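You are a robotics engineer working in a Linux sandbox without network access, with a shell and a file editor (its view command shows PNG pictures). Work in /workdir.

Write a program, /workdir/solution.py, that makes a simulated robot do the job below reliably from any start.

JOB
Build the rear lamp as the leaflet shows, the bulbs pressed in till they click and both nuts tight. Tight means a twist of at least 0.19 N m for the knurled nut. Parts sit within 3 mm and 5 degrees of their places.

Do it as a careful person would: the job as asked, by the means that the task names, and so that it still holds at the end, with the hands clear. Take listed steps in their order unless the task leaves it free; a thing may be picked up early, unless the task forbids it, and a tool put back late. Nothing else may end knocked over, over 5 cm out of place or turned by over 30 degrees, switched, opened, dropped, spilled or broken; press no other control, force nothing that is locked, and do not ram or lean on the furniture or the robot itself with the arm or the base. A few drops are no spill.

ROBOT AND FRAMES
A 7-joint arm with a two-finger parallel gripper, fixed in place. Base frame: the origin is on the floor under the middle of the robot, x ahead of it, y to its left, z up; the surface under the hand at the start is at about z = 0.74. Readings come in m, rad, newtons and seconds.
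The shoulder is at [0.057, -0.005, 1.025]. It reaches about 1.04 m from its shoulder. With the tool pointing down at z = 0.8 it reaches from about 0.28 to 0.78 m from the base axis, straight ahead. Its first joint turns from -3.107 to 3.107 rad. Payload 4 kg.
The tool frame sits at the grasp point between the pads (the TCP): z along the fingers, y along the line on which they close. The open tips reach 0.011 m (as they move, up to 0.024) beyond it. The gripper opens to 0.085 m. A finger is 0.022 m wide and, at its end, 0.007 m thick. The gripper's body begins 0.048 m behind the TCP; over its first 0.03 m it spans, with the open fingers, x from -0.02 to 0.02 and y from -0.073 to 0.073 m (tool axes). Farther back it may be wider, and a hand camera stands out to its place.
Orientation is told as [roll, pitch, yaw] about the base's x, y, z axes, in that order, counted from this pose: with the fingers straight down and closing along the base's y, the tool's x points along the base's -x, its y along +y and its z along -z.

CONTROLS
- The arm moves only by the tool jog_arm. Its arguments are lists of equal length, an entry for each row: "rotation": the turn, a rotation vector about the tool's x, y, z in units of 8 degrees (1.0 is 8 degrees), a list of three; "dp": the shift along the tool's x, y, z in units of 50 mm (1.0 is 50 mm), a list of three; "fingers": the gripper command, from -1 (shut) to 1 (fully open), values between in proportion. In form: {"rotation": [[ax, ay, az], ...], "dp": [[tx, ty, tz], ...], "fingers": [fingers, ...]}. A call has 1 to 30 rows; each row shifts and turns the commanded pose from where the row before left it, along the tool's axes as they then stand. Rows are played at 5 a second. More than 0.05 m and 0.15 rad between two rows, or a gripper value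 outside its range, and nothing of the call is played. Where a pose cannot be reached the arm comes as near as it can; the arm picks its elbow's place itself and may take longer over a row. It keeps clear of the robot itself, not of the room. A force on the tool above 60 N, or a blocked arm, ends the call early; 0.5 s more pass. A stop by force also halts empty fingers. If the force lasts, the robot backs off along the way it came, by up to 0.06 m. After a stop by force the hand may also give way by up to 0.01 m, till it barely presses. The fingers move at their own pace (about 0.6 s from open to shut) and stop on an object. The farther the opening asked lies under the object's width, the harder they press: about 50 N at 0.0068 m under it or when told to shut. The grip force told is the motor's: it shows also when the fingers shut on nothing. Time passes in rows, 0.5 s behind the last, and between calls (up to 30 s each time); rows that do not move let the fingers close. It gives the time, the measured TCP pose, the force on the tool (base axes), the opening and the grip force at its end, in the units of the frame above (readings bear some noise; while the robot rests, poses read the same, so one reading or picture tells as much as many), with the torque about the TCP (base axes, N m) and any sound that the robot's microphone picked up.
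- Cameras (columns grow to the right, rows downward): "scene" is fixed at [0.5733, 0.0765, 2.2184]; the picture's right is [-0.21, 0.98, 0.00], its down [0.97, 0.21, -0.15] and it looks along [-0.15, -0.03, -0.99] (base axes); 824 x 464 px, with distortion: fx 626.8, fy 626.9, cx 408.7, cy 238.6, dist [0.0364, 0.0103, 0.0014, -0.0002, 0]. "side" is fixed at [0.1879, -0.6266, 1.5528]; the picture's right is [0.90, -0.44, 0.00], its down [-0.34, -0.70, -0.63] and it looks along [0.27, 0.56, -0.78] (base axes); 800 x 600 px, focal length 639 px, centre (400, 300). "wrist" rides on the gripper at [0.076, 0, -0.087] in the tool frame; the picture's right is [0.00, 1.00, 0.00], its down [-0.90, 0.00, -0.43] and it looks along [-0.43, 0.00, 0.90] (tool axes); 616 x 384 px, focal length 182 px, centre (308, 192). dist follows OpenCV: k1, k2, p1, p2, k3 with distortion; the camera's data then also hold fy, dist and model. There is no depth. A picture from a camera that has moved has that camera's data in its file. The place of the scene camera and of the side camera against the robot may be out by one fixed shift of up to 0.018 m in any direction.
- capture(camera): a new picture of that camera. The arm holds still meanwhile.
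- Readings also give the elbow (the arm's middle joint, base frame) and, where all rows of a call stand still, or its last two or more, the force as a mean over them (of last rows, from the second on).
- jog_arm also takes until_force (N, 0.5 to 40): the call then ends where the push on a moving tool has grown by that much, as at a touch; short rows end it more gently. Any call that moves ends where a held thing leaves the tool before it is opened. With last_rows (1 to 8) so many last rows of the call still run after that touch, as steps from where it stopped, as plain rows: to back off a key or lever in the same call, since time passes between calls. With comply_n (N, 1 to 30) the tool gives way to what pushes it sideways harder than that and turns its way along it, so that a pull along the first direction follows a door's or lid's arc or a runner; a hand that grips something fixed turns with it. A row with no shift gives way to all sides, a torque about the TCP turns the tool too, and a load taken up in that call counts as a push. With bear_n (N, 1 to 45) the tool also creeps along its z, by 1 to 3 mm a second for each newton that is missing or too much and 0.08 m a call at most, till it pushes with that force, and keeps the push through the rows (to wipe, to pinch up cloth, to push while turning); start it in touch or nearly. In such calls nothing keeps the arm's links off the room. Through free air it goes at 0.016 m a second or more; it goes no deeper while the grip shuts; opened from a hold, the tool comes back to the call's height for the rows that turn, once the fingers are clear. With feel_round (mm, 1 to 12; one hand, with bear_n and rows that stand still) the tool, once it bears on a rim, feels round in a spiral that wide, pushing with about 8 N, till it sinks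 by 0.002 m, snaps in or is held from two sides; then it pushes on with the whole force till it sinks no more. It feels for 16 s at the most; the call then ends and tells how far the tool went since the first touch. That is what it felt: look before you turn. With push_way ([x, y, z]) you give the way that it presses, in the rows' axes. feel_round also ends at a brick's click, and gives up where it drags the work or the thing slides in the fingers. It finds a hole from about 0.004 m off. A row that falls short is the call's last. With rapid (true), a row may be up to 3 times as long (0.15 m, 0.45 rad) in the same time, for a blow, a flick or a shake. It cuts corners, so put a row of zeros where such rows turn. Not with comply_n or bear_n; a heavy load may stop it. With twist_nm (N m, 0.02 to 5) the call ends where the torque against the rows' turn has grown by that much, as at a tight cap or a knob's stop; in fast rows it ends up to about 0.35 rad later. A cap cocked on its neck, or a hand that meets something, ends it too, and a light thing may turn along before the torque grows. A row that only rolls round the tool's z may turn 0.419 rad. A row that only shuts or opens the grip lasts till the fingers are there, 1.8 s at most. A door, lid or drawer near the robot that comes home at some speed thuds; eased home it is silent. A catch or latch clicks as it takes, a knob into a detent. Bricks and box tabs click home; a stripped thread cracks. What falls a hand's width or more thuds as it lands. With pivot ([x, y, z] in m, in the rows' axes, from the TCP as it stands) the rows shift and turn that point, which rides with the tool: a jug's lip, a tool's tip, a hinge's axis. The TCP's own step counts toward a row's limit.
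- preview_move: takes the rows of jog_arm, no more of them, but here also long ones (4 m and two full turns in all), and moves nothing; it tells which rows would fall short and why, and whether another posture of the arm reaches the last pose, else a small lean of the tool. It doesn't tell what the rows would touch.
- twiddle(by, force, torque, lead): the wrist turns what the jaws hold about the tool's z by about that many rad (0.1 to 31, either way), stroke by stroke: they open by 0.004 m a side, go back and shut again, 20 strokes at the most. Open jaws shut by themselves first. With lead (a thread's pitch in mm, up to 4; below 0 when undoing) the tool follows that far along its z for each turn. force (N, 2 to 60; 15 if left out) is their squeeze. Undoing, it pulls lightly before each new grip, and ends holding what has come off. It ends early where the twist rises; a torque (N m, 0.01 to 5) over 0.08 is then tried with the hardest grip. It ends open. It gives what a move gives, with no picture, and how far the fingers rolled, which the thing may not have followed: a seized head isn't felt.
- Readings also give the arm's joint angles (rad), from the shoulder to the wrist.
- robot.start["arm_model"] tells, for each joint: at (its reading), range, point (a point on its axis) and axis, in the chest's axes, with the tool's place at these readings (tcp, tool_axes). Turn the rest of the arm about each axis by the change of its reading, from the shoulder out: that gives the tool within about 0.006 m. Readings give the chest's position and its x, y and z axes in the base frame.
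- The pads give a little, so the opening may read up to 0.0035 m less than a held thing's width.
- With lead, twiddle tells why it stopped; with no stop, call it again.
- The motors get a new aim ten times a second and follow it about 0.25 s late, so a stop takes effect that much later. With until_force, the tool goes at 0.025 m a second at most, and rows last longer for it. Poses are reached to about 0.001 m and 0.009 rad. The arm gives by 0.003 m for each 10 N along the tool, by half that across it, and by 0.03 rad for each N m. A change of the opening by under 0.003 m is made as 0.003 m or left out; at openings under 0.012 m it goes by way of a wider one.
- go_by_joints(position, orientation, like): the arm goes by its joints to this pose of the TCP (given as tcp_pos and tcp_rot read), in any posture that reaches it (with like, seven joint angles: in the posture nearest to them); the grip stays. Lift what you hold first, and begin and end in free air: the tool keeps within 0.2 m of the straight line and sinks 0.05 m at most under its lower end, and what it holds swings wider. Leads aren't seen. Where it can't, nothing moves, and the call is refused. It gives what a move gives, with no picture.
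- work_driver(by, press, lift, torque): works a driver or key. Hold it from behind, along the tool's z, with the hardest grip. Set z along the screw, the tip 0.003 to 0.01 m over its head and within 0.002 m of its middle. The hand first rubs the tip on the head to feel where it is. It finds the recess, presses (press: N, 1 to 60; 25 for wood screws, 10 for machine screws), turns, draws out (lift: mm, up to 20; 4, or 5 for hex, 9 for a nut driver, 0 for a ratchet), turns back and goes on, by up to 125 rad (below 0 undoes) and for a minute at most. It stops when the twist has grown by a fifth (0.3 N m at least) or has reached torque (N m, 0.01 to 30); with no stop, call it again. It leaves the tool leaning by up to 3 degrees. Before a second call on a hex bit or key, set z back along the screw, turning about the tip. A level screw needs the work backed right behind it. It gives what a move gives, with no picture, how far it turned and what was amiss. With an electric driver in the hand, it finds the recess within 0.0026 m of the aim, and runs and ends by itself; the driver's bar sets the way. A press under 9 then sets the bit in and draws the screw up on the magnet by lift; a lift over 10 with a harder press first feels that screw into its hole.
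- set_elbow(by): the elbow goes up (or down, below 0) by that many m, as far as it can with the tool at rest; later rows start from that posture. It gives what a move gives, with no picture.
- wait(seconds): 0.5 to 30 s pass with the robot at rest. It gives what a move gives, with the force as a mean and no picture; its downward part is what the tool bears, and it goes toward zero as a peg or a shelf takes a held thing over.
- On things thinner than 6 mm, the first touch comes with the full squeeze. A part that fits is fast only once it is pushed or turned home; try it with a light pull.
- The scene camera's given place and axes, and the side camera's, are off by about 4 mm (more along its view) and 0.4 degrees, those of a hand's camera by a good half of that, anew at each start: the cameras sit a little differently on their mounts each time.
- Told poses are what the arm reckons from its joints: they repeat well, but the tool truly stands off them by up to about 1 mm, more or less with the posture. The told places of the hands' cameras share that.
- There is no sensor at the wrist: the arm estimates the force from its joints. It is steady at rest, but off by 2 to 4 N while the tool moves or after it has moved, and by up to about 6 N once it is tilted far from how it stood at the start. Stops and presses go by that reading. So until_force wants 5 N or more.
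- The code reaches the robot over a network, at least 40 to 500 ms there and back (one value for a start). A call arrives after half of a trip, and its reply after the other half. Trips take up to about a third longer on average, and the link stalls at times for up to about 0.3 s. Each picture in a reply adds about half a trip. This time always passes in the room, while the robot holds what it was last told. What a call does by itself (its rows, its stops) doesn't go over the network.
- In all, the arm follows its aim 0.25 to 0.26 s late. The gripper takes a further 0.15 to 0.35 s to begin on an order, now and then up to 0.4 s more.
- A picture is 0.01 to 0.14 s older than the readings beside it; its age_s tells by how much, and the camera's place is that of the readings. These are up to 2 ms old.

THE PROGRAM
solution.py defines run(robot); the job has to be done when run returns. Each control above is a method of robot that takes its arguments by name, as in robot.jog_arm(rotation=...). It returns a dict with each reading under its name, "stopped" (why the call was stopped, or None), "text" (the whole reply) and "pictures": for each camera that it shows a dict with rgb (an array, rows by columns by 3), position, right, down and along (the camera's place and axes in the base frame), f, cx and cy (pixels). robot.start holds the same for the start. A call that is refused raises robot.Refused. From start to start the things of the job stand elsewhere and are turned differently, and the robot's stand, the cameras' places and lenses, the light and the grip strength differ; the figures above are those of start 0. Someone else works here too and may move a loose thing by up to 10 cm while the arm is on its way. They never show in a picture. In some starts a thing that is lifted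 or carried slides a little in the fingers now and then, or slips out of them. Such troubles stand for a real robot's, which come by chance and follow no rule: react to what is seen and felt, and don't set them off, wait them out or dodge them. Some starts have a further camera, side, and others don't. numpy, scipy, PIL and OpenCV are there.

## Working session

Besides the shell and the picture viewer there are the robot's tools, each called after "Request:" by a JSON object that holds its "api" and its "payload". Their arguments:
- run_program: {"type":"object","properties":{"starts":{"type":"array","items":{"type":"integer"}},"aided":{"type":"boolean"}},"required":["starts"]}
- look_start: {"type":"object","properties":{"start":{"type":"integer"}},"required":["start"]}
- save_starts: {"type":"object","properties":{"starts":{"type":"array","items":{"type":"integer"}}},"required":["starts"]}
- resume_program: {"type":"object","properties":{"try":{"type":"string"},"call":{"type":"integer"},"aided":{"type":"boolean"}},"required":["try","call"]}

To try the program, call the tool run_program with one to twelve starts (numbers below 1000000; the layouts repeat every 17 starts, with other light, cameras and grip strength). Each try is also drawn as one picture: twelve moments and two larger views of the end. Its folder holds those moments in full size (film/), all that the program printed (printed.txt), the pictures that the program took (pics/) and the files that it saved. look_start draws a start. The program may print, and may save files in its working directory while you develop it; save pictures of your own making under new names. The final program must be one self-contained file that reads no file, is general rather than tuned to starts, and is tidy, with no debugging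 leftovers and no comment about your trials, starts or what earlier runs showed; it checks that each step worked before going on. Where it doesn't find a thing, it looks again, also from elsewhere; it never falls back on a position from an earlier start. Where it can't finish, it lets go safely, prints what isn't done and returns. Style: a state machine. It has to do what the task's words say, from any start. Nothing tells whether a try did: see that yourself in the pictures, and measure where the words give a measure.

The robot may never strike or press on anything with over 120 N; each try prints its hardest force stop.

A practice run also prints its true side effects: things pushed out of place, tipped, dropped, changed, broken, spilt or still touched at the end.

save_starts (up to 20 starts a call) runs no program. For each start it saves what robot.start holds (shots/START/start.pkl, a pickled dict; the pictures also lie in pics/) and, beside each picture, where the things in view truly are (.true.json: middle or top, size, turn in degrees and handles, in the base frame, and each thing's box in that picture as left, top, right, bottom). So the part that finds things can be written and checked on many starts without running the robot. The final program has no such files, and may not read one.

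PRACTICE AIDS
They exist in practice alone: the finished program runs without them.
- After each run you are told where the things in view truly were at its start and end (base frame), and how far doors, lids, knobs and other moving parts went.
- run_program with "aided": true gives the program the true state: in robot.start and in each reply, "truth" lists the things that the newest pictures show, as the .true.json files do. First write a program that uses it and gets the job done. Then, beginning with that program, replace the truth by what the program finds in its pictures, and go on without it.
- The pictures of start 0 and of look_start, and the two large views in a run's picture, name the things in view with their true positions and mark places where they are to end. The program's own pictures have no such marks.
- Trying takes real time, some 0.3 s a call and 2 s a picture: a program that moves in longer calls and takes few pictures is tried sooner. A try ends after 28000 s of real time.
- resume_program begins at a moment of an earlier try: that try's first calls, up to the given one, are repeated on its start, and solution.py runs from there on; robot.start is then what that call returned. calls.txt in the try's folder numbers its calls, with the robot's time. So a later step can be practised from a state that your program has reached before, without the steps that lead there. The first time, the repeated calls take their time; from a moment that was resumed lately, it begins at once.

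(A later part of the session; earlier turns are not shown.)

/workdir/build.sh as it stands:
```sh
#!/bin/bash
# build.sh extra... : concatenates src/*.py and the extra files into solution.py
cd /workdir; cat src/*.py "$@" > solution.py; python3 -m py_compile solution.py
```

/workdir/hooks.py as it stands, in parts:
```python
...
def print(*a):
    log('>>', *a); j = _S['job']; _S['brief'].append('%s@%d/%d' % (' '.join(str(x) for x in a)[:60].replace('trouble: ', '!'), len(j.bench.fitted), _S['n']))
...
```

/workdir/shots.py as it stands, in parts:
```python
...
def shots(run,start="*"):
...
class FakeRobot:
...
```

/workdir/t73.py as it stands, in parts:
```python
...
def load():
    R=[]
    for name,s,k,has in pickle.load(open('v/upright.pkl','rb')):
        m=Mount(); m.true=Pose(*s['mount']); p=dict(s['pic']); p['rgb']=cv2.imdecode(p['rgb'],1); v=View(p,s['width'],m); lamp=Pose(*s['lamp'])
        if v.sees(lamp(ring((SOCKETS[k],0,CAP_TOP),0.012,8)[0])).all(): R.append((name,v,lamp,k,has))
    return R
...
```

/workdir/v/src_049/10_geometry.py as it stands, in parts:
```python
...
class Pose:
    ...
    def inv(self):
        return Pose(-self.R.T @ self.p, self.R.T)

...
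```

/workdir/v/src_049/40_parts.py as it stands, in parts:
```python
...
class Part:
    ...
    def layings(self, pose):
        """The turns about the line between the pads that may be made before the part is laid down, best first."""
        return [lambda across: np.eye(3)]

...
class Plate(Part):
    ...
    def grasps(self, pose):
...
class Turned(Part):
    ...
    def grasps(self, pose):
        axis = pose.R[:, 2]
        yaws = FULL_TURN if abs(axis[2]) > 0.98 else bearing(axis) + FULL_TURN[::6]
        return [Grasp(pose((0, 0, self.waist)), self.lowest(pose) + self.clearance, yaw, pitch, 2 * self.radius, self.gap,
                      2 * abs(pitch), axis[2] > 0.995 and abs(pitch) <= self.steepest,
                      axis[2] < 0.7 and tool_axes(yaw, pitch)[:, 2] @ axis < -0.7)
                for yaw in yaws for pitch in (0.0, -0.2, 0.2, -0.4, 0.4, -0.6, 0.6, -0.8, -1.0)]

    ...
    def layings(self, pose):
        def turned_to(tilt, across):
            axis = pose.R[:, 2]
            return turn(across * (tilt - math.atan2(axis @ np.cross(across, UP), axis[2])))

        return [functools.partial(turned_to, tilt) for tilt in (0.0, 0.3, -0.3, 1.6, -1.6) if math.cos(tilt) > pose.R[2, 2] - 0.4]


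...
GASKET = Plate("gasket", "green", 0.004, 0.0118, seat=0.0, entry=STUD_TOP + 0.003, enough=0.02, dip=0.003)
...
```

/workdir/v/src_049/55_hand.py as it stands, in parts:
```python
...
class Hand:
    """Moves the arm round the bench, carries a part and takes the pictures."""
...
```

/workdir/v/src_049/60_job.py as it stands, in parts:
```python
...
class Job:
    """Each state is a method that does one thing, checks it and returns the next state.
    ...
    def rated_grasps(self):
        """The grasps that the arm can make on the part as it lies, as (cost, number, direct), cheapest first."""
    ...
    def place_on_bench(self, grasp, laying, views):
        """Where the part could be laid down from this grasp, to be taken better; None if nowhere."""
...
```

```bash
cd /workdir && sed -n 300,600p src/60_job.py; cat hooks.py drops.py v/stop_after.py v/x301.py v/bulbdbg.py t75.py shots.py resume.py lg.sh
```

```text
        arm.move(grasp.tool.at_height(above.p[2]))
        arm.feel(grasp.tool.p[2], 0.005, 7.0)
        for _ in range(2):
            if self.part in PLATES and grasp.width and short < arm.pose.p[2] - grasp.tool.p[2] < 0.016:
                hand.make_room()
                arm.move(grasp.tool.at_height(arm.aim.p[2]))
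                arm.feel(grasp.tool.p[2], 0.005, 7.0)
        if arm.pose.p[2] > grasp.tool.p[2] + short:
            raise Trouble(f"something is in the way at the {self.part.name}")

    def take(self):
        """Lowers the open fingers round the part, closes them and lifts it."""
        hand, arm = self.hand, self.arm
        self.reach_for(0.002)
        grasp = self.confirm()
        arm.settle(grasp.tool)
        hand.close(self.part, self.pose, grasp)
        if not arm.move(arm.aim.raised(0.03), 0.005, until_force=15.0):
            hand.set_down()
            raise Trouble(f"the {self.part.name} does not come free")
        self.failed_grasps.pop()
        self.fittings = 0
        return self.lay_down if self.resting_place else self.bring

    def draw_near(self):
        """Hooks the closed fingers into the plate's middle window and draws it along the rails."""
        arm = self.arm
        self.reach_for(0.007)
        way = flat(self.resting_place.p - self.pose.p)
        arm.move(arm.aim.shifted(way + 0.012 * unit(way) + 0.001 * UP), 0.005, until_force=20.0)
        arm.move(arm.aim.shifted(-0.008 * unit(way)), 0.004)
        arm.move(arm.aim.raised(0.06), 0.01)
        self.hints = [self.resting_place.p]
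        return self.find

    def lay_down(self):
        """Sets the carried part on its resting place; a plate on edge is leant over, so that it sinks on its back."""
        hand, place = self.hand, self.resting_place
        if hand.edgewise:
            side = np.sign(place.R[2, 1])
            place = upright(flat(place.p), place.yaw) @ Pose((0, -0.02 * side, TABLE + PLATE_HALF[1]), turn([1.15 * side, 0, 0]))
        hand.go((place @ hand.held.inv()).raised(0.03))
        hand.set_down(0.022 if hand.edgewise else 0.008)
        self.hints = [self.resting_place.p]
        return self.find

    # ------------------------------------------------------------ fitting a part

    def bring(self):
        """Carries the part to the lamp and lines it up just above its place; each new go aims a little beside the last."""
        hand, arm, part = self.hand, self.arm, self.part
        ways = self.fittings_for(hand.held)
        if not ways or self.fittings >= len(NUDGES):
            raise Trouble(f"the {part.name} does not go on from this hold")
        place = upright((self.x, 0, 0), ways[0][1])
        hover = place.raised(LAMP_TOP + 0.014)
        hand.go(self.bench.lamp @ hover.shifted(vec(0, part.aside, 0)) @ hand.held.inv())
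        lamp = self.bench.lamp_in(hand.look_at_load())
        arm.move(lamp @ hover @ hand.held.inv())
        self.resume, self.hints = self.verify, [lamp(place.p)]
        nudge = turn(UP * arm.aim.yaw) @ vec(*NUDGES[self.fittings], 0)
        entry = (lamp @ place.raised(part.entry)).shifted(nudge)
        arm.move(entry @ hand.held.inv(), 0.005, until_force=7.0)
        if not isinstance(part, Turned):
            hand.look_at_load()
        arm.settle(entry @ hand.held.inv(), part.lever)
        self.fittings += 1
        return self.insert

    def heights(self):
        """How far the ends of the carried part's underside are above the housing's top."""
        return (self.bench.lamp.inv() @ self.arm.pose @ self.hand.held)(self.part.foot)[:, 2]

    def insert(self):
        """Lowers the part by feel, and lets it go if it gets deep enough."""
        hand, arm, part = self.hand, self.arm, self.part
        self.lined_up = arm.aim @ hand.held
        offset = arm.aim.p[2] - self.heights().max()
        if arm.feel(offset + max(part.aim, part.entry - 0.01), 0.001) and part.aim < part.entry - 0.01:
            arm.feel(offset + part.aim, 0.003 if part.entry - part.aim > 0.02 else 0.001)
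        if part is BULB and part.enough < self.heights().max() < SOCKET_TOP - 0.002:
            arm.feel(offset + part.aim, 0.001)
        if part in PLATES:
            hand.look_at_load()
        if self.heights().max() > part.enough:
            return self.draw_out
        hand.let_go()
        return self.press if part is BULB else self.verify

    def draw_out(self):
        """Levels the part and lifts it off for another go; a plate that stays jammed on a stud is set down again instead."""
        hand, arm, part = self.hand, self.arm, self.part
        for _ in range(2):
            arm.move(self.lined_up.raised(self.heights().max() - part.entry) @ hand.held.inv(), 0.003)
            arm.move(self.lined_up @ hand.held.inv(), 0.005)
            if part in PLATES:
                hand.look_at_load()
            lag = part.entry - self.heights().min()
            if lag < 0.006:
                return self.bring
            if lag > 0.015:
                break
        hand.set_down()
        return self.verify

    def touch(self, top):
        """Lowers the closed finger tips on the part in its place; returns how much higher than top they met it."""
        hand, arm = self.hand, self.arm
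        self.resume = self.verify
        home = self.bench.lamp((self.x, 0, top + tip_reach(0.0)))
        arm.opening = 0.0
        hand.go(hand.straight_down(home + UP * 0.022))
        arm.feel(home[2] - 0.011, 0.002)
        return arm.pose.p[2] - home[2]

    def look_in_socket(self):
        """Looks whether the bulb stands upright in its socket, so that it may be pressed."""
        place = self.bench.lamp @ Pose((self.x, 0, 0))
        view = self.hand.look_at(place(UP * CAP_TOP), 0.18)
        self.seen_standing = bool(view and BULB.stands(view, place))
        if not self.seen_standing:
            self.resume = self.find
            raise Trouble("the bulb does not stand in its socket")
        return self.press

    def press(self):
        """Pushes the bulb home with the closed finger tips, till it clicks or proves to be home already."""
        arm = self.arm
        seen, self.seen_standing, arm.heard = self.seen_standing, False, ""
        height = self.touch(BULB_TOP)
        if not -0.004 < height < (SOCKET_TOP if seen else 0.005):
            raise Trouble("the bulb is not felt where it should be")
        arm.press(52.0)
        clicked = bool(arm.heard)
        arm.move(arm.aim.raised(0.04), 0.02)
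        if not clicked and not (seen and height < 0.001):
            raise Trouble("the bulb did not click")
        return self.end_step

    def gauge(self):
        """Feels how high the nut stands on its stud."""
        self.nut_height = self.touch(NUT.seat + NUT_TOP)
        self.arm.move(self.arm.aim.raised(0.03), 0.02)
        if not -0.0022 < self.nut_height < 0.009:
            self.resume = self.find
            raise Trouble("the nut does not sit on its stud")
        return self.end_step if self.nut_height < 0.0022 else self.run_down

    def straddle(self, x, height):
        """Sets the open fingers round the nut on a stud, which stands that far above its seat."""
        hand, arm = self.hand, self.arm
        tool = hand.straight_down(self.bench.lamp((x, 0, NUT.seat + height + 0.006 + tip_reach(2 * NUT_R))))
        arm.opening = 2 * (NUT_R + NUT.gap)
        hand.go(tool.raised(0.035))
        arm.feel(tool.p[2], 0.005, 7.0)
        if arm.pose.p[2] > tool.p[2] + 0.003:
            raise Trouble("something is in the way at a nut")
        arm.settle(tool)

    def screw(self, angle, torque):
        """Turns the nut between the fingers by up to that angle; returns the twist at which it stopped, else 0."""
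        arm = self.arm
        while angle > 0.5:
            arm.call("twiddle", by=min(angle, 31.0), force=15, torque=torque, lead=1000 * THREAD)
            arm.opening = arm.width
            if arm.stopped:
                told = re.search(r"(\d+\.\d+) N m", arm.stopped)
                return float(told[1]) if told else torque if "rose to the torque" in arm.stopped else 0.0
            angle -= max(arm.reply["fingers rolled"], 1.0)
        return 0.0

    def run_down(self):
        """Runs the nut down to just above the bezel; drawn up alone, it would tip the bezel."""
        self.count_try()
        self.straddle(self.x, self.nut_height)
        self.screw(2 * math.pi * min(self.nut_height - 0.0007, RUN_DOWN) / THREAD, TIGHT)
        self.hand.let_go(0.004)
        return self.gauge

    def in_place(self, lamp):
        """Whether the part, as it was last seen, is in its place, or only needs pressing or screwing home."""
        off = (lamp @ Pose((self.x, 0, self.part.seat))).inv() @ self.pose
        highest = 0.008 if self.part in (BULB, NUT) else 0.004
        return norm(flat(off.p)) < 0.003 and off.R[2, 2] > math.cos(0.06) and -0.004 < off.p[2] < highest

    def check(self):
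        """Looks whether the part sits in its place, from up to three sides."""
        hand, part = self.hand, self.part
        for look in (hand.look, lambda: hand.look_at(self.bench.lamp((self.x, 0, part.seat)), 0.18), hand.look_from_beside):
            view = look()
            lamp = view and self.bench.lamp_in(view.masked([self.bench.lamp(part.body + (self.x, 0, part.seat))]))
            self.pose = view and seen_in_place(view, part, lamp @ Pose((self.x, 0, part.seat)))
            if self.pose and self.in_place(lamp):
                return self.end_step
            self.arm.grip(LOOKING)
        self.resume = self.find
        raise Trouble(f"the {part.name} is not in its place")

    def draw_up(self, x):
        """Turns a nut till the twist says that it is tight; returns how far the fingers rolled at the last."""
        self.straddle(x, 0.0)
        if not any(self.screw(14.0, torque) >= TIGHT for torque in TORQUES):
            raise Trouble("a nut does not get tight")
        rolled = self.arm.reply["fingers rolled"]
        self.hand.let_go(0.004)
        return rolled

    def tighten(self):
        """Draws the nuts up in turn, then again, since each may ease the other."""
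        for repeat in range(3):
            if max([self.draw_up(x) for x in STUDS[::-1]]) < 1.0 and repeat:
                break
        self.tight = True
        return self.withdraw

    # ------------------------------------------------------------ troubles and the end

    def free_hand(self):
        """Puts back what the hand carries, and lifts the fingers clear."""
        hand, arm = self.hand, self.arm
        if hand.carries:
            self.resume, self.resting_place = self.find, self.pose
            self.lay_down()
        elif arm.width > 0.002 and arm.reply["gripper_force"] > 4:
            hand.set_down()
        else:
            arm.move(arm.aim.raised(0.05), 0.02)

    def recover(self):
        self.free_hand()
        return self.resume

    def give_up(self):
        self.free_hand()
        return self.withdraw

    def withdraw(self):
        if self.hand.carries:
            self.hand.set_down()
        self.hand.rise()
        return self.report

    def report(self):
        left = [f"fit the {part.name}" for part, _ in self.steps_left] + ([] if self.tight else ["tighten the nuts"])
        print("not done: " + ", ".join(left) if left else "the lamp is built")


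def run(robot):
    job = Job(robot)
    job.run(job.survey)


# ==== practice hooks (never part of the final file)
import pickle, time, traceback, builtins, io, base64, zlib
np.set_printoptions(precision=4, suppress=True, linewidth=220)
_S = {'shots': [], 'job': None, 'state': '', 'truth': None, 'n': 0, 'snaps': {}, 'log': None, 'brief': []}
def log(*a):
    _S['log'].write(' '.join(str(x) for x in a) + '\n'); _S['log'].flush()
def print(*a):
    log('>>', *a); j = _S['job']; _S['brief'].append('%s@%d/%d' % (' '.join(str(x) for x in a)[:60].replace('trouble: ', '!'), len(j.bench.fitted), _S['n']))
def _true(part):
    return [t for t in (_S['truth'] or []) if part.name in t['name']]
def _parts(): return list({id(p): p for p, _ in STEPS}.values())
def _plain(o):
    if isinstance(o, Part): return ('@part', o.name)
    if isinstance(o, (Pose, Mount, Bench, Grasp)): return ('@obj', type(o).__name__, {k: _plain(v) for k, v in o.__dict__.items()})
    if isinstance(o, (View, _Spy, Job, Hand, Arm, Kinematics)): return ('@skip',)
    if isinstance(o, np.ndarray): return o
    if callable(o): return ('@state', getattr(o, '__name__', ''))
    if isinstance(o, (list, tuple)): return type(o)(_plain(x) for x in o)
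    if isinstance(o, dict): return {k: _plain(v) for k, v in o.items() if k not in ('pictures',)}
    return o
def _fancy(o, job):
    if isinstance(o, tuple) and o and isinstance(o[0], str) and o[0][:1] == '@':
        if o[0] == '@part': return next(p for p in _parts() if p.name == o[1])
        if o[0] == '@state': return getattr(job, o[1], None)
        if o[0] == '@skip': return None
        C = globals()[o[1]]; x = C() if C is not Grasp else object.__new__(C); x.__dict__.update({k: _fancy(v, job) for k, v in o[2].items()}); return x
    if isinstance(o, (list, tuple)): return type(o)(_fancy(x, job) for x in o)
    if isinstance(o, dict): return {k: _fancy(v, job) for k, v in o.items()}
    return o
class _Spy:
    def __init__(self, robot, start): self._r = robot; self.start = start; self.Refused = robot.Refused
    def __getattr__(self, name):
        f = getattr(self._r, name)
        def call(**kw):
            r = f(**kw); _S['n'] += 1
            if r.get('truth') is not None and (name == 'capture' and kw['camera'] == 'wrist'): _S['truth'] = r['truth']
            if name == 'capture':
                j = _S['job']; p = dict(r['pictures'][kw['camera']]); m = j.hand.mount
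                p['rgb'] = cv2.imencode('.png', p['rgb'])[1]
                _S['shots'].append(dict(tag='%s %s' % (_S['state'], kw['camera']), pic=p, width=j.arm.width, mount=(m.true.p, m.true.R), cam=kw['camera'], call=_S['n'], truth=r.get('truth'), step=len(j.bench.fitted), shift=j.hand.fixed.get(kw['camera']),
                    joints=j.arm.joints, lamp=j.bench.lamp and (j.bench.lamp.p, j.bench.lamp.R), leaflet=j.bench.leaflet and (j.bench.leaflet.p, j.bench.leaflet.R), held=j.hand.held and (j.hand.held.p, j.hand.held.R), pose=j.pose and (j.pose.p, j.pose.R)))
            elif r.get('stopped') or r.get('heard') or name == 'twiddle' or _S['state'] in VERBOSE:
                st = r.get('stopped') or ''
                log('      #%d %s t=%.0f p=%s F=%s T=%s w=%.4f/%.0f stop=%r heard=%r %s' % (_S['n'], name, r['clock'], r['tcp_pos'], r['wrist_force'], r['torque'], r['width'], r['gripper_force'], 'touch' if 'as was asked' in st else st[:200], r.get('heard'), r.get('fingers rolled', '')))
                if 'left the tool' in st: _S['brief'].append('SLIP(%s)' % _S['state'])
                if 'thud' in str(r.get('heard')): _S['brief'].append('THUD(%s)' % _S['state'])
            return r
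        return call
VERBOSE = ('draw_near',)
def _wrap_state(name):
    f = getattr(Job, name)
    def g(self):
        _S['state'] = name; a = self.arm
        _S['snaps'][_S['n']] = (name, [_plain(o.__dict__) for o in (self, self.hand, self.arm)])
        log('[%s] step %d call %d shot %d t=%.0f p=%s q=%s' % (name, len(self.bench.fitted), _S['n'], len(_S['shots']), a.reply['clock'], a.pose.p.round(3), a.joints.round(1)))
        t0 = time.process_time(); r = f(self)
        if name == 'survey' or name == 'calibrate':
            m = self.hand.mount
            log('    lamp', self.bench.lamp.p, round(self.bench.lamp.yaw, 4), 'leaflet', self.bench.leaflet.p, round(self.bench.leaflet.yaw, 2), 'mount', ((m.true.p - m.told.p) * 1000).round(1), (turn_of(m.true.R @ m.told.R.T) * 1000).round(1))
        if name == 'find' and self.pose: log('    found', self.part.name, self.pose(self.part.body.mean(0)), 'tilt %.2f' % math.acos(min(1, self.pose.R[2, 2])), [(t['centre'], t['tilt']) for t in _true(self.part)], 'cpu %.1f' % (time.process_time() - t0))
        if name == 'plan':
            g_ = self.part.grasps(self.pose)[self.choice]
            log('    grasp', self.choice, 'cost %.2f risk %.2f ease %.2f pitch %.2f w %.3f/%.3f' % (g_.cost, self.bench.risk(g_.tool, g_.opening, g_.width, [self.view]), self.kin.ease(g_.tool), g_.tool.tilt, g_.width, g_.opening), 'rest', self.resting_place and self.resting_place.p, 'plates', len(self.bench.plates), 'cpu %.1f' % (time.process_time() - t0))
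        if name == 'bring' and self.hand.carries: log('    lined up', ((self.bench.lamp.inv() @ a.pose @ self.hand.held)([(0, 0, 0), (self.part.lever, 0, 0)]).ravel() * 1000).round(1))
        if name == 'gauge':
            _S['state'] = 'peek'; self.hand.look(); log('    gauge %.1f' % (self.nut_height * 1000), 'true', [((self.bench.lamp.inv()(t['centre']) * 1000 - vec(self.x * 1000, 0, 31.5)).round(1).tolist(), t['tilt']) for t in _true(NUT)])
        if name == 'check':
            log('    seen', self.part.name, self.pose and (self.bench.lamp.inv()(self.pose.p) * 1000 - vec(self.x, 0, self.part.seat) * 1000).round(1), self.pose and round(self.pose.tilt, 3), r.__name__)
            if _S['truth']: log('    true', [(self.bench.lamp.inv()(t['centre']) * 1000).round(1).tolist() + [t['tilt']] for t in _true(self.part)])
        return r
    g.__name__ = name; setattr(Job, name, g)
for _n in 'survey calibrate find plan take draw_near lay_down bring insert draw_out look_in_socket press gauge run_down check tighten recover give_up withdraw report'.split():
    _wrap_state(_n)
_fp, _cal, _fh, _height, _letgo, _fallen, _go, _play = fit_pose, calibrate, fit_held, Job.heights, Hand.let_go, Bench.locate_fallen, Hand.go, Arm.play
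def fit_pose(sights, guess, sigma, reaches=(6, 3, 1.5, 1.5)):
    P, f = _fp(sights, guess, sigma, reaches)
    if _S['state'] not in ('find', 'plan'): log('      fit', np.round(f.x * 1000, 1), 'share %.2f n %d' % (f.share, f.count))
    return P, f
def fit_held(view, part, holds):
    h, slid = _fh(view, part, holds); held = holds[0]
    c = vec(0, 0, (part.body[:, 2].max() + part.body[:, 2].min()) / 2)
    T = _true(part); tt = min(T, key=lambda t: norm(vec(*t['centre']) - view.tool.p)) if T else None
    log('      held', (held(c) * 1000).round(1), 'now', h and ((h(c) - held(c)) * 1000).round(1), h and round(math.degrees((view.tool @ h).tilt), 1), 'SLID' if slid else '',
        'TRUE', tt and ((view.tool.inv()(tt['centre']) - held(c)) * 1000).round(1), tt and tt['tilt'])
    if slid or not h: _S['brief'].append('%s@%d' % ('slid' if slid else 'unseen', len(_S['job'].bench.fitted)))
    return h, slid
def height(self):
    h = _height(self); log('      height %.1f (enough %.1f) low %.1f' % (h.max() * 1000, self.part.enough * 1000, h.min() * 1000)); return h
Job.heights = height
def let_go(self, gap=0.006):
    _letgo(self, gap)
    if _S['state'] == 'tighten' and _S['truth']:
        self.look(); log('    nuts', [((self.bench.lamp.inv()(t['centre']) * 1000).round(1).tolist(), t.get('yaw'), t['tilt']) for t in _true(NUT)])
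Hand.let_go = let_go
def locate_fallen(self, views, part, near):
    t0 = time.process_time(); p = _fallen(self, views, part, near)
    log('      fallen near', near, '->', p and p(part.body.mean(0)), p and p.R[:, 2], [(t['centre'], t['tilt']) for t in _true(part)], 'cpu %.1f' % (time.process_time() - t0)); return p
Bench.locate_fallen = locate_fallen
DROPS = {}
def go(self, goal):
    step = len(self.bench.fitted)
    _S['drop'] = DROPS.pop(step) if _S['state'] == 'bring' and self.carries and step in DROPS else None
    return _go(self, goal)
def play(self, path, **options):
    t = _S.pop('drop', None)
    if t is not None:
        k = max(1, int(len(path) * t)); _play(self, path[:k]); log('    INJECTED DROP at', self.pose.p, _S['job'].bench.lamp.inv()(self.pose.p)); _S['brief'].append('DROP')
        self.robot.jog_arm(rotation=[[0, 0, 0]] * 3, dp=[[0, 0, 0]] * 3, fingers=[min(1.0, 2 * (self.width + 0.012) / OPEN - 1)] * 3)
        self.load_width = None; raise Slip('the part left the fingers')
    try: return _play(self, path, **options)
    except Slip:
        L = _S['job'].bench.lamp.inv()
        log('      slip on path', [((L(r.p) * 1000).round().astype(int).tolist(), round(r.yaw, 2)) for r in path[::max(1, len(path) // 12)]], 'rows', len(path), 'at', L(self.pose.p), round(self.pose.yaw, 2)); raise
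Hand.go, Arm.play = go, play
def calibrate(views, mount, housing):
    r = _cal(views, mount, housing); log('      cal', np.round(r[2].x * 1000, 1), 'share %.2f n %d' % (r[2].share, r[2].count)); return r
def run(robot):
    _S['log'] = open('log.txt', 'w'); start = dict(robot.start); snap = None
    if 'SNAPSHOT' in globals():
        first, _S['n'], snap = pickle.loads(zlib.decompress(base64.b64decode(SNAPSHOT))); start = {**first, **{k: v for k, v in start.items() if k not in ('pictures', 'arm_model')}}
    else: first = {**start, 'pictures': dict.fromkeys(start['pictures'])}
    job = _S['job'] = Job(_Spy(robot, start))
    if 'PLAN_DROPS' in globals(): DROPS.update(PLAN_DROPS(np.random.default_rng(zlib.crc32(repr(first['joint angles']).encode() + bytes(np.asarray(robot.start['pictures']['scene']['rgb'][::50, ::50]).ravel()) if not snap else b'')))); log('drops', DROPS)
    try:
        if snap:
            for o, d in zip((job, job.hand, job.arm), snap[1]):
                o.__dict__.update({k: _fancy(v, job) for k, v in d.items() if not (isinstance(v, tuple) and v == ('@skip',)) and k != 'survey_views'})
            job.bench = job.hand.bench
            state = getattr(job, snap[0])
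            if 'RESUME' in globals(): state = RESUME(job) or state
            job.run(state)
        else: job.run(job.survey)
    except BaseException: log(traceback.format_exc()); builtins.print(traceback.format_exc()[-600:])
    finally:
        pickle.dump(_S['shots'], open('shots.pkl', 'wb')); pickle.dump((first, _S['snaps']), open('snaps.pkl', 'wb')); builtins.print('; '.join(_S['brief'])[-700:])

def PLAN_DROPS(rng):
    steps = rng.choice(11, 4, replace=False)
    return {int(s): float(rng.choice([0.02, rng.uniform(0.05, 0.3), rng.uniform(0.1, 0.7)])) for s in steps}

_end = Job.end_step
def end_step(self):
    _end(self); log('END STEP')
    return self.begin_step if len(self.bench.fitted) < STOP_AT else None
Job.end_step = end_step
STOP_AT = 1
VERBOSE = ('take', 'lay_down')
STOP_AT = 5
VERBOSE = ('draw_near', 'insert')
_lg2 = Hand.let_go
def let_go(self, gap=0.006):
    if _S['state'] == 'insert' and self.part is BULB and _S['truth']:
        self.look(); log('    before release', [((self.bench.lamp.inv()(t['centre']) * 1000 - vec(0, 0, 19)).round(1).tolist(), t['tilt']) for t in _true(BULB)], self.arm.width, self.arm.reply['gripper_force'])
    _lg2(self, gap)
    if _S['state'] == 'insert' and self.part is BULB and _S['truth']:
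        self.look(); log('    after release', [((self.bench.lamp.inv()(t['centre']) * 1000 - vec(0, 0, 19)).round(1).tolist(), t['tilt']) for t in _true(BULB)])
Hand.let_go = let_go
from shots import *
V=shots(49,301)
i=next(i for i,v in enumerate(V) if v.tag.startswith('plan'))
v=[u for u in V[:i] if u.tag=='find wrist'][-2]; P=V[i].pose
print(i,P.p,P.R,P.tilt)
R=FakeRobot(); R.start=pickle.load(open('runs/049_start301/snaps.pkl','rb'))[0]; j=Job(R); j.bench.lamp=v.lamp; j.bench.leaflet=v.leaflet; j.view=v; j.pose=P
G=GASKET.grasps(P); r=j.rated_grasps(); print(len(G),len(r))
for c,n,d in r[:10]:
    g=G[n]; print(round(c,2),n,d,P.inv()(g.tool.p).round(3),round(g.tool.tilt,2),g.width,g.opening, j.place_on_bench(g,GASKET.layings(P)[0],[v]) is not None)
print(v.lamp.inv()(P(GASKET.body[[0,2,32,34]])))
import sys
from dev import *
def shots(run,start="*"):
    out=[]
    for s in pickle.load(open(glob.glob(f'/workdir/runs/{int(run):03d}_start{start}/shots.pkl')[0],'rb')):
        m=Mount()
        if isinstance(s,tuple):
            m.true=Pose(s[3],s[4]); v=View(s[1],s[2],m); v.tag=s[0]
        else:
            m.true=Pose(*s['mount']); p=dict(s['pic']); p['rgb']=cv2.imdecode(p['rgb'],1); s['pic']=p
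            v=View(p,s['width'],m) if s['cam']=='wrist' else View(p); v.tag=s['tag']; v.s=s
            for k in('lamp','leaflet','held','pose'): setattr(v,k,s[k] and Pose(*s[k]))
            v.step=s['step']; v.truth=s['truth']; v.part=STEPS[min(v.step,10)][0]
        out.append(v)
    return out
def model(v,part,P): return P(part.edges(P.inv()(v.camera.p)).points)
class FakeRobot:
    class Refused(Exception): pass
def fake_job(start,v):
    R=FakeRobot(); R.start=pickle.load(open(f'/workdir/shots/{start}/start.pkl','rb')); j=Job(R)
    j.bench.lamp=v.lamp; j.bench.leaflet=v.leaflet; j.bench.fitted=STEPS[:v.step]; j.view=v; return j
if __name__=='__main__':
    V=shots(*sys.argv[1].split("."))
    if len(sys.argv)>2:
        idx=eval(sys.argv[2]); crop=eval(sys.argv[3]); sc=float(sys.argv[4]); cols=int(sys.argv[5])
        sheet('v/a.png',[draw(V[i],None,sc,crop) for i in idx],cols,[f'{i} {V[i].tag}' for i in idx])
    else: print([(i,v.tag) for i,v in enumerate(V)])
"""resume.py RUN.START CALL [extra files]: builds solution.py to go on from that snapshot"""
import sys, pickle, glob, zlib, base64, subprocess
run, start = sys.argv[1].split('.'); call = int(sys.argv[2])
d = glob.glob(f'/workdir/runs/{int(run):03d}_start{start}')[0]
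first, snaps = pickle.load(open(d + '/snaps.pkl', 'rb'))
open('/workdir/v/snap.py', 'w').write('\nSNAPSHOT = %r\n' % base64.b64encode(zlib.compress(pickle.dumps((first, call, snaps[call])))).decode())
subprocess.run(['/workdir/build.sh', 'hooks.py', 'v/snap.py', *sys.argv[3:]]); print(d, snaps[call][0])
#!/bin/bash
# lg.sh RUN START STEP
awk -v s="step $3 " '/^\[/{f=index($0,s)>0} f' runs/$(printf %03d $1)_start$2/log.txt | grep -v "^      fit" | cut -c1-${4:-210}
```

```bash
cd /workdir && head -c 3000 runs/049_start301/log.txt; echo; python shots.py 49.301 | head -c 1500; ls runs/049_start301 runs/049_start301/film | head -40; cat dev.py ed.py
```

```text
[survey] step 0 call 0 shot 0 t=100 p=[0.431 0.022 0.864] q=[ 0.5  0.5  0.6  2.  -0.4  0.8  0.6]
    lamp [0.4879 0.0001 0.772 ] 1.5708 leaflet [0.7279 0.0501 0.74  ] 0.0 mount [0. 0. 0.] [0. 0. 0.]
[calibrate] step 0 call 10 shot 2 t=115 p=[0.128 0.394 1.12 ] q=[ 1.4 -0.1 -0.   1.9 -0.   0.9  0. ]
      cal [ 0.5 -1.1 -5.7  0.6  3.7 -1.9 -1.3 -1.8 -0.2  0.7] share 0.96 n 1035
    lamp [ 0.4897 -0.0012  0.7718] 1.5715 leaflet [0.7297 0.049  0.74  ] 0.0 mount [ 0.5 -1.1 -5.7] [ 0.6  3.7 -1.9]
[find] step 0 call 23 shot 6 t=139 p=[ 0.488 -0.059  0.856] q=[ 0.1  0.5  0.3  1.8 -0.2  0.8  1.9]
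      fallen near [0.3594 0.3987 0.7718] -> None None [([0.439, 0.154, 0.759], 36)] cpu 7.7
    found gasket [0.4391 0.1529 0.7584] tilt 0.62 [([0.439, 0.154, 0.759], 36)] cpu 14.4
[plan] step 0 call 49 shot 14 t=189 p=[0.356 0.215 0.864] q=[ 0.6  0.4  0.   2.   0.   0.7 -0.2]
>> trouble: no way to take the gasket
[recover] step 0 call 49 shot 14 t=189 p=[0.356 0.215 0.864] q=[ 0.6  0.4  0.   2.   0.   0.7 -0.2]
[find] step 0 call 50 shot 14 t=207 p=[0.355 0.215 0.914] q=[ 0.6  0.3  0.   2.   0.   0.9 -0.3]
    found gasket [0.4392 0.1525 0.7582] tilt 0.62 [([0.439, 0.154, 0.759], 36)] cpu 0.7
[plan] step 0 call 56 shot 16 t=213 p=[0.355 0.214 0.864] q=[ 0.7  0.4  0.1  2.  -0.   0.7 -0.2]
>> trouble: no way to take the gasket
[recover] step 0 call 56 shot 16 t=213 p=[0.355 0.214 0.864] q=[ 0.7  0.4  0.1  2.  -0.   0.7 -0.2]
[find] step 0 call 57 shot 16 t=233 p=[0.355 0.214 0.914] q=[ 0.7  0.3  0.1  2.  -0.   0.9 -0.2]
    found gasket [0.4392 0.1525 0.7585] tilt 0.62 [([0.439, 0.154, 0.759], 36)] cpu 0.8
[plan] step 0 call 63 shot 18 t=239 p=[0.355 0.215 0.864] q=[ 0.7  0.4  0.1  2.  -0.   0.7 -0.2]
>> trouble: no way to take the gasket
[recover] step 0 call 63 shot 18 t=239 p=[0.355 0.215 0.864] q=[ 0.7  0.4  0.1  2.  -0.   0.7 -0.2]
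[find] step 0 call 64 shot 18 t=259 p=[0.355 0.214 0.914] q=[ 0.7  0.3  0.1  2.  -0.   0.9 -0.2]
    found gasket [0.4391 0.1526 0.7587] tilt 0.62 [([0.439, 0.154, 0.759], 36)] cpu 0.8
[plan] step 0 call 70 shot 20 t=265 p=[0.355 0.214 0.864] q=[ 0.7  0.4  0.1  2.1 -0.1  0.7 -0.2]
>> trouble: no way to take the gasket
[recover] step 0 call 70 shot 20 t=265 p=[0.355 0.214 0.864] q=[ 0.7  0.4  0.1  2.1 -0.1  0.7 -0.2]
[find] step 0 call 71 shot 20 t=285 p=[0.355 0.215 0.914] q=[ 0.7  0.3  0.1  2.  -0.   0.9 -0.2]
    found gasket [0.4393 0.1526 0.7586] tilt 0.62 [([0.439, 0.154, 0.759], 36)] cpu 0.8
[plan] step 0 call 77 shot 22 t=291 p=[0.355 0.214 0.864] q=[ 0.7  0.4  0.1  2.1 -0.1  0.7 -0.2]
>> trouble: no way to take the gasket
[recover] step 0 call 77 shot 22 t=291 p=[0.355 0.214 0.864] q=[ 0.7  0.4  0.1  2.1 -0.1  0.7 -0.2]
[find] step 0 call 78 shot 22 t=311 p=[0.354 0.215 0.914] q=[ 0.7  0.3  0.1  2.  -0.   0.9 -0.2]
      fallen near [0.3594 0.3987 0.7718] -> None None [([0.439, 0.154, 0.759], 36)] cpu 7.5
      fallen near [ 0.3597 -0.0013  0.7718] -> None None [([0.439, 0.154, 0.759], 36)] cpu 7.8
      fallen near [ 0.35
[(0, 'survey wrist'), (1, 'survey wrist'), (2, 'calibrate wrist'), (3, 'calibrate wrist'), (4, 'calibrate wrist'), (5, 'calibrate wrist'), (6, 'find wrist'), (7, 'find wrist'), (8, 'find wrist'), (9, 'find wrist'), (10, 'find wrist'), (11, 'find wrist'), (12, 'find wrist'), (13, 'find wrist'), (14, 'find wrist'), (15, 'find wrist'), (16, 'find wrist'), (17, 'find wrist'), (18, 'find wrist'), (19, 'find wrist'), (20, 'find wrist'), (21, 'find wrist'), (22, 'find wrist'), (23, 'find wrist'), (24, 'find wrist'), (25, 'find wrist'), (26, 'find wrist'), (27, 'find wrist'), (28, 'find wrist'), (29, 'find wrist'), (30, 'find wrist'), (31, 'find wrist'),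 (32, 'find wrist'), (33, 'find wrist'), (34, 'find wrist'), (35, 'find wrist'), (36, 'find wrist'), (37, 'find wrist'), (38, 'find wrist'), (39, 'find wrist'), (40, 'find wrist'), (41, 'find wrist'), (42, 'find wrist'), (43, 'find wrist'), (44, 'find wrist'), (45, 'find wrist'), (46, 'find wrist'), (47, 'find wrist'), (48, 'find wrist'), (49, 'find wrist'), (50, 'find wrist'), (51, 'find wrist'), (52, 'find wrist'), (53, 'find wrist'), (54, 'find wrist'), (55, 'find wrist'), (56, 'find wrist'), (57, 'find wrist'), (58, 'find wrist'), (59, 'find wrist'), (60, 'find wrist'), (61, 'find wrist'), (62, 'find wrist'), (63, 'find wrist'), (64, 'find wrist'), (65, 'find wrist'), (66, 'find wrist'), (67, 'find wrist'), (68, 'find wrist'), (69, 'find wrist'), (70, 'find wrist'), (71, 'find wrist'), (72, 'find wrist'), (73, 'find wrist'), (74, runs/049_start301:
calls.txt
film
film.png
log.txt
pics
printed.txt
shots.pkl
snaps.pkl
solution.py

runs/049_start301/film:
00_0s.png
01_67s.png
02_127s.png
03_189s.png
04_333s.png
05_537s.png
06_775s.png
07_1191s.png
08_1410s.png
09_1662s.png
10_2057s.png
11_2402s.png
import pickle, sys, glob, os, json
src=''.join(open(f).read() for f in sorted(glob.glob('/workdir/src/*.py')))
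exec(compile(src,'/workdir/v/all.py','exec')); open('/workdir/v/all.py','w').write(src)
np.set_printoptions(precision=4,suppress=True,linewidth=200)
def draw(view,pts,sc=3,crop=None,im=None,col=(255,0,255)):
    if im is None: im=cv2.resize(view.rgb.clip(0,255).astype(np.uint8),None,fx=sc,fy=sc,interpolation=cv2.INTER_CUBIC)
    if pts is not None and len(pts):
        for (u,v),s in zip(view.project(pts),view.sees(pts)):
            if abs(u)<5000 and abs(v)<5000: cv2.circle(im,(int(round(((u+0.5)*sc-0.5)*16)),int(round(((v+0.5)*sc-0.5)*16))),14,col if s else (255,255,0),-1,cv2.LINE_AA,4)
    if crop is not None: im=im[int(crop[1]*sc):int(crop[3]*sc),int(crop[0]*sc):int(crop[2]*sc)]
    return im
def around(view,pt,half,hy=None):
    u,v=view.project(np.array(pt)); hy=hy or half
    u=int(np.clip(u,half,view.size[0]-half)); v=int(np.clip(v,hy,view.size[1]-hy)); return (u-half,v-hy,u+half,v+hy)
def sheet(f,ims,cols,labels=None):
    h=max(i.shape[0] for i in ims); w=max(i.shape[1] for i in ims)
    rows=(len(ims)+cols-1)//cols; M=np.zeros((rows*h,cols*w,3),np.uint8)
    for k,i in enumerate(ims):
        M[k//cols*h:k//cols*h+i.shape[0],k%cols*w:k%cols*w+i.shape[1]]=i if i.ndim==3 else i[...,None]
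        if labels: cv2.putText(M,str(labels[k]),(k%cols*w+3,k//cols*h+14),0,0.5,(255,255,0),1)
    cv2.imwrite(f,M[:,:,::-1])
def rounded(hl,hw,rc,z,step=0.006):
    P=[];T=[]
    for s in (1,-1):
        for x in np.linspace(-1,1,41)*(hl-rc): P.append((x,s*hw,z)); T.append((-s,0,0))
        for y in np.linspace(-1,1,7)*(hw-rc): P.append((s*hl,y,z)); T.append((0,s,0))
        for t in (1,-1):
            for a in np.linspace(0.25,1.32,3): P.append((s*(hl-rc+rc*math.cos(a)),t*(hw-rc+rc*math.sin(a)),z)); T.append((-t*math.sin(a),s*math.cos(a),0))
    T=np.array(T,float); return np.array(P),T,np.cross(T,UP)
def fit_general(views,geo,p0,sig,reaches=(6,3,1.5,1.5),least=10):
    """geo(p,i)->(points,tangents,use,camera)"""
    names=list(sig); s=np.array([sig[k] for k in names]); u=np.zeros(len(s))
    P=lambda u:{**p0,**{k:p0.get(k,0)+u[j]*s[j] for j,k in enumerate(names)}}
    for reach in reaches:
        M=[]
        for i,v in enumerate(views):
            pts,tan,use,cam=geo(P(u),i); v.camera=cam
            px,n,st,seen=v.find_edges(pts,tan,reach); g=use&seen&(st>least); M.append((g,px[g],n[g]))
        def res(u,split=False):
            p=P(u); out=[]
            for i,v in enumerate(views):
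                pts,_,_,cam=geo(p,i); g,px,n=M[i]; out.append(np.einsum('ij,ij->i',v.project(pts[g],cam)-px,n)+p.get('bias',0))
            return out if split else np.concatenate(out)
        sc=max(0.3,reach/4)
        for _ in range(3):
            r=res(u); J=np.stack([(res(u+1e-3*e)-r)*1e3 for e in np.eye(len(u))],1)
            for _ in range(4):
                w=1/(1+(r/sc)**2)/(3*sc)**2; H=J.T@(J*w[:,None])+np.eye(len(u)); st=-np.linalg.solve(H,J.T@(w*r)+u); u=u+st; r=r+J@st
    return P(u),res(u,True),dict(zip(names,np.sqrt(np.diag(np.linalg.inv(H)))*s))
def sub(f,a,b):
    f='/workdir/src/'+f if '/' not in f else f
    s=open(f).read(); assert s.count(a)==1,(f,a,s.count(a)); open(f,'w').write(s.replace(a,b))
def cut(f,a,b,new):
    f='/workdir/src/'+f if '/' not in f else f
    s=open(f).read(); i=s.index(a); j=s.index(b,i+1) if b else len(s); open(f,'w').write(s[:i]+new+s[j:])
```

```bash
cd /workdir && python shots.py 49.301 "[12,13]" "(0,0,616,384)" 1.3 2 && cat > t75.py <<'E'
from shots import *
V=shots(49,301)
v=V[12]; P=V[14].pose
print(P.p,P.R,P.tilt)
R=FakeRobot(); R.start=pickle.load(open('runs/049_start301/snaps.pkl','rb'))[0]; j=Job(R); j.bench.lamp=v.lamp; j.bench.leaflet=v.leaflet; j.view=v; j.pose=P
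G=GASKET.grasps(P); r=j.rated_grasps(); print(len(G),len(r))
for c,n,d in r[:40]:
    g=G[n]; print(round(c,2),n,d,P.inv()(g.tool.p).round(3),round(g.tool.tilt,2),g.width,g.opening, g.width and j.place_on_bench(g,GASKET.layings(P)[0],[v]) is not None)
print(v.lamp.inv()(P(GASKET.body[[0,2,32,34]])))
E
python t75.py
```

```text
[0.4396 0.1518 0.7568] [[ 0.9156 -0.3308 -0.2288]
 [ 0.4021  0.7413  0.5373]
 [-0.0082 -0.584   0.8117]] 0.6236744053944935
312 23
14.08 78 False [-0.067 -0.004  0.005] 0.2 0.04941903907362068 0.06941903907362068 False
14.38 79 False [-0.067 -0.004  0.005] 0.2 0.04941903907362068 0.05941903907362068 False
14.48 84 False [-0.065 -0.004  0.006] 0.4 0.04941903907362068 0.06941903907362068 False
14.62 72 False [-0.07  -0.003  0.004] 0.0 0.04941903907362068 0.06941903907362068 False
14.78 85 False [-0.065 -0.004  0.006] 0.4 0.04941903907362068 0.05941903907362068 False
14.92 73 False [-0.07  -0.003  0.004] 0.0 0.04941903907362068 0.05941903907362068 False
16.28 86 False [-0.065 -0.004  0.006] 0.4 0.04941903907362068 0.054419039073620674 False
16.79 80 False [-0.067 -0.004  0.005] 0.2 0.04941903907362068 0.054419039073620674 False
16.83 54 False [-0.031 -0.003  0.004] 0.0 0.04941903907362068 0.06941903907362068 False
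16.87 55 False [-0.031 -0.003  0.004] 0.0 0.04941903907362068 0.05941903907362068 False
17.24 60 False [-0.028 -0.004  0.005] 0.2 0.04941903907362068 0.06941903907362068 False
17.47 66 False [-0.026 -0.004  0.006] 0.4 0.04941903907362068 0.06941903907362068 False
17.52 61 False [-0.028 -0.004  0.005] 0.2 0.04941903907362068 0.05941903907362068 False
17.62 74 False [-0.07  -0.003  0.004] 0.0 0.04941903907362068 0.054419039073620674 False
19.89 68 False [-0.026 -0.004  0.006] 0.4 0.04941903907362068 0.054419039073620674 False
19.92 56 False [-0.031 -0.003  0.004] 0.0 0.04941903907362068 0.054419039073620674 False
20.21 62 False [-0.028 -0.004  0.005] 0.2 0.04941903907362068 0.054419039073620674 False
26.3 91 False [ 0.08  -0.003  0.005] 0.0 0.04941903907362068 0.05941903907362068 False
26.61 104 False [ 0.085 -0.005  0.007] 0.4 0.04941903907362068 0.054419039073620674 False
26.69 98 False [ 0.083 -0.004  0.006] 0.2 0.04941903907362068 0.054419039073620674 False
26.78 97 False [ 0.083 -0.004  0.006] 0.2 0.04941903907362068 0.05941903907362068 False
27.17 103 False [ 0.085 -0.005  0.007] 0.4 0.04941903907362068 0.05941903907362068 False
27.37 92 False [ 0.08  -0.003  0.005] 0.0 0.04941903907362068 0.054419039073620674 False
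[[ 0.0753  0.1687  0.0031]
 [ 0.1183  0.1878 -0.0308]
 [ 0.1877 -0.0878  0.0008]
 [ 0.2307 -0.0686 -0.033 ]]
```

View /workdir/v/a.png

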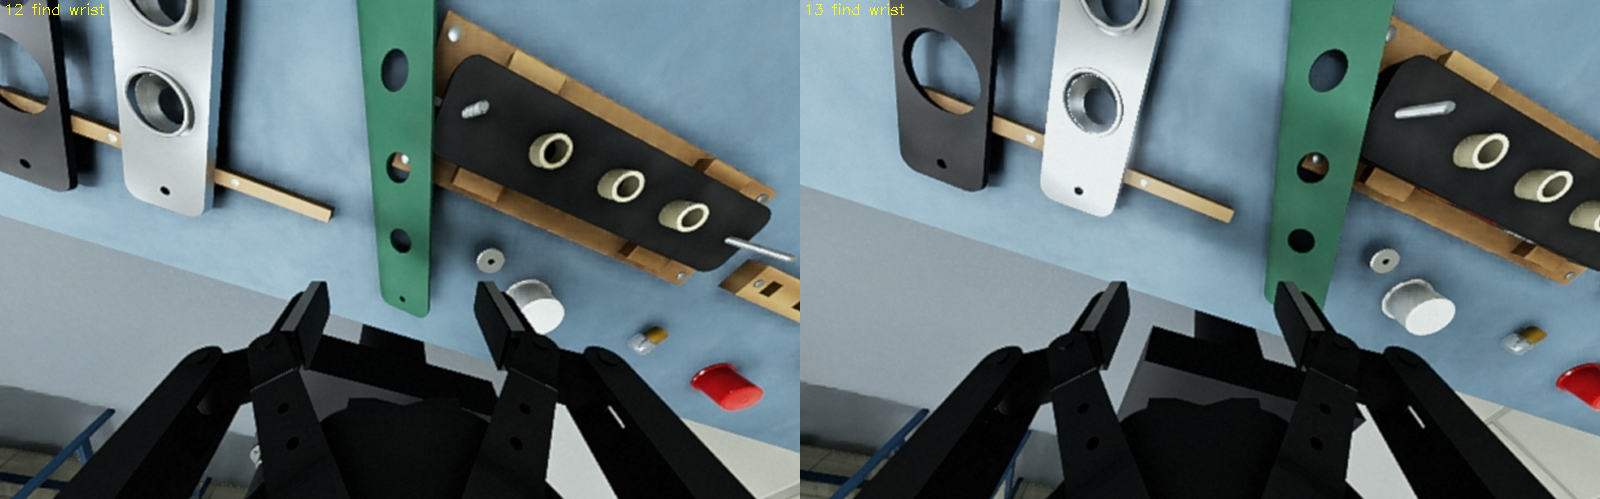

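```bash
cd /workdir && cat > v/x301.py <<'E'
STOP_AT = 1
VERBOSE = ('take', 'lay_down')
_hi = Hand.__init__
def hi(self, robot):
    _hi(self, robot); self.fixed.setdefault('scene', np.zeros(3))
Hand.__init__ = hi
E
./build.sh hooks.py v/stop_after.py v/x301.py
```

```text
(no output)
```

Request:
{"api": "resume_program", "payload": {"try": "047_start301", "call": 58, "aided": true}}

```text
start 301: the program ran to its end; ended at 282 s after 113 calls; force stops 0; side effects: none; picture: runs/050_start301/film.png
truly, at the start (base frame, m): lamp gasket middle [0.438, 0.214, 0.756], turned 2.0 degrees; lamp reflector middle [0.48, 0.32, 0.762], turned 0.0 degrees; amber lens middle [0.425, -0.446, 0.756], turned -46.0 degrees; red lens middle [0.345, -0.337, 0.756], turned 150.0 degrees; white lens middle [0.361, -0.028, 0.756], turned -77.0 degrees; lamp bezel middle [0.461, 0.417, 0.757], turned -3.0 degrees; lamp bulb middle [0.655, -0.245, 0.749], turned -133.0 degrees; lamp bulb middle [0.743, -0.329, 0.749], turned -35.0 degrees; lamp bulb middle [0.367, -0.189, 0.749], turned 43.0 degrees; knurled nut middle [0.393, 0.042, 0.748], turned -77.0 degrees; knurled nut middle [0.688, -0.404, 0.748], turned -162.0 degrees
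truly, at the end (base frame, m): lamp gasket middle [0.49, -0.001, 0.774], turned -90.0 degrees; lamp reflector middle [0.48, 0.32, 0.762], turned 0.0 degrees; amber lens middle [0.425, -0.446, 0.756], turned -46.0 degrees; red lens middle [0.345, -0.337, 0.756], turned 150.0 degrees; white lens middle [0.361, -0.028, 0.756], turned -77.0 degrees; lamp bezel middle [0.461, 0.417, 0.757], turned -3.0 degrees; lamp bulb middle [0.655, -0.245, 0.749], turned -133.0 degrees; lamp bulb middle [0.743, -0.329, 0.749], turned -35.0 degrees; lamp bulb middle [0.367, -0.189, 0.749], turned 43.0 degrees; knurled nut middle [0.393, 0.042, 0.748], turned -77.0 degrees; knurled nut middle [0.688, -0.404, 0.748], turned -162.0 degrees; leaflet middle [0.832, 0.051, 0.873], turned -89.0 degrees
!the fingers did not close on the gasket@0/76
```

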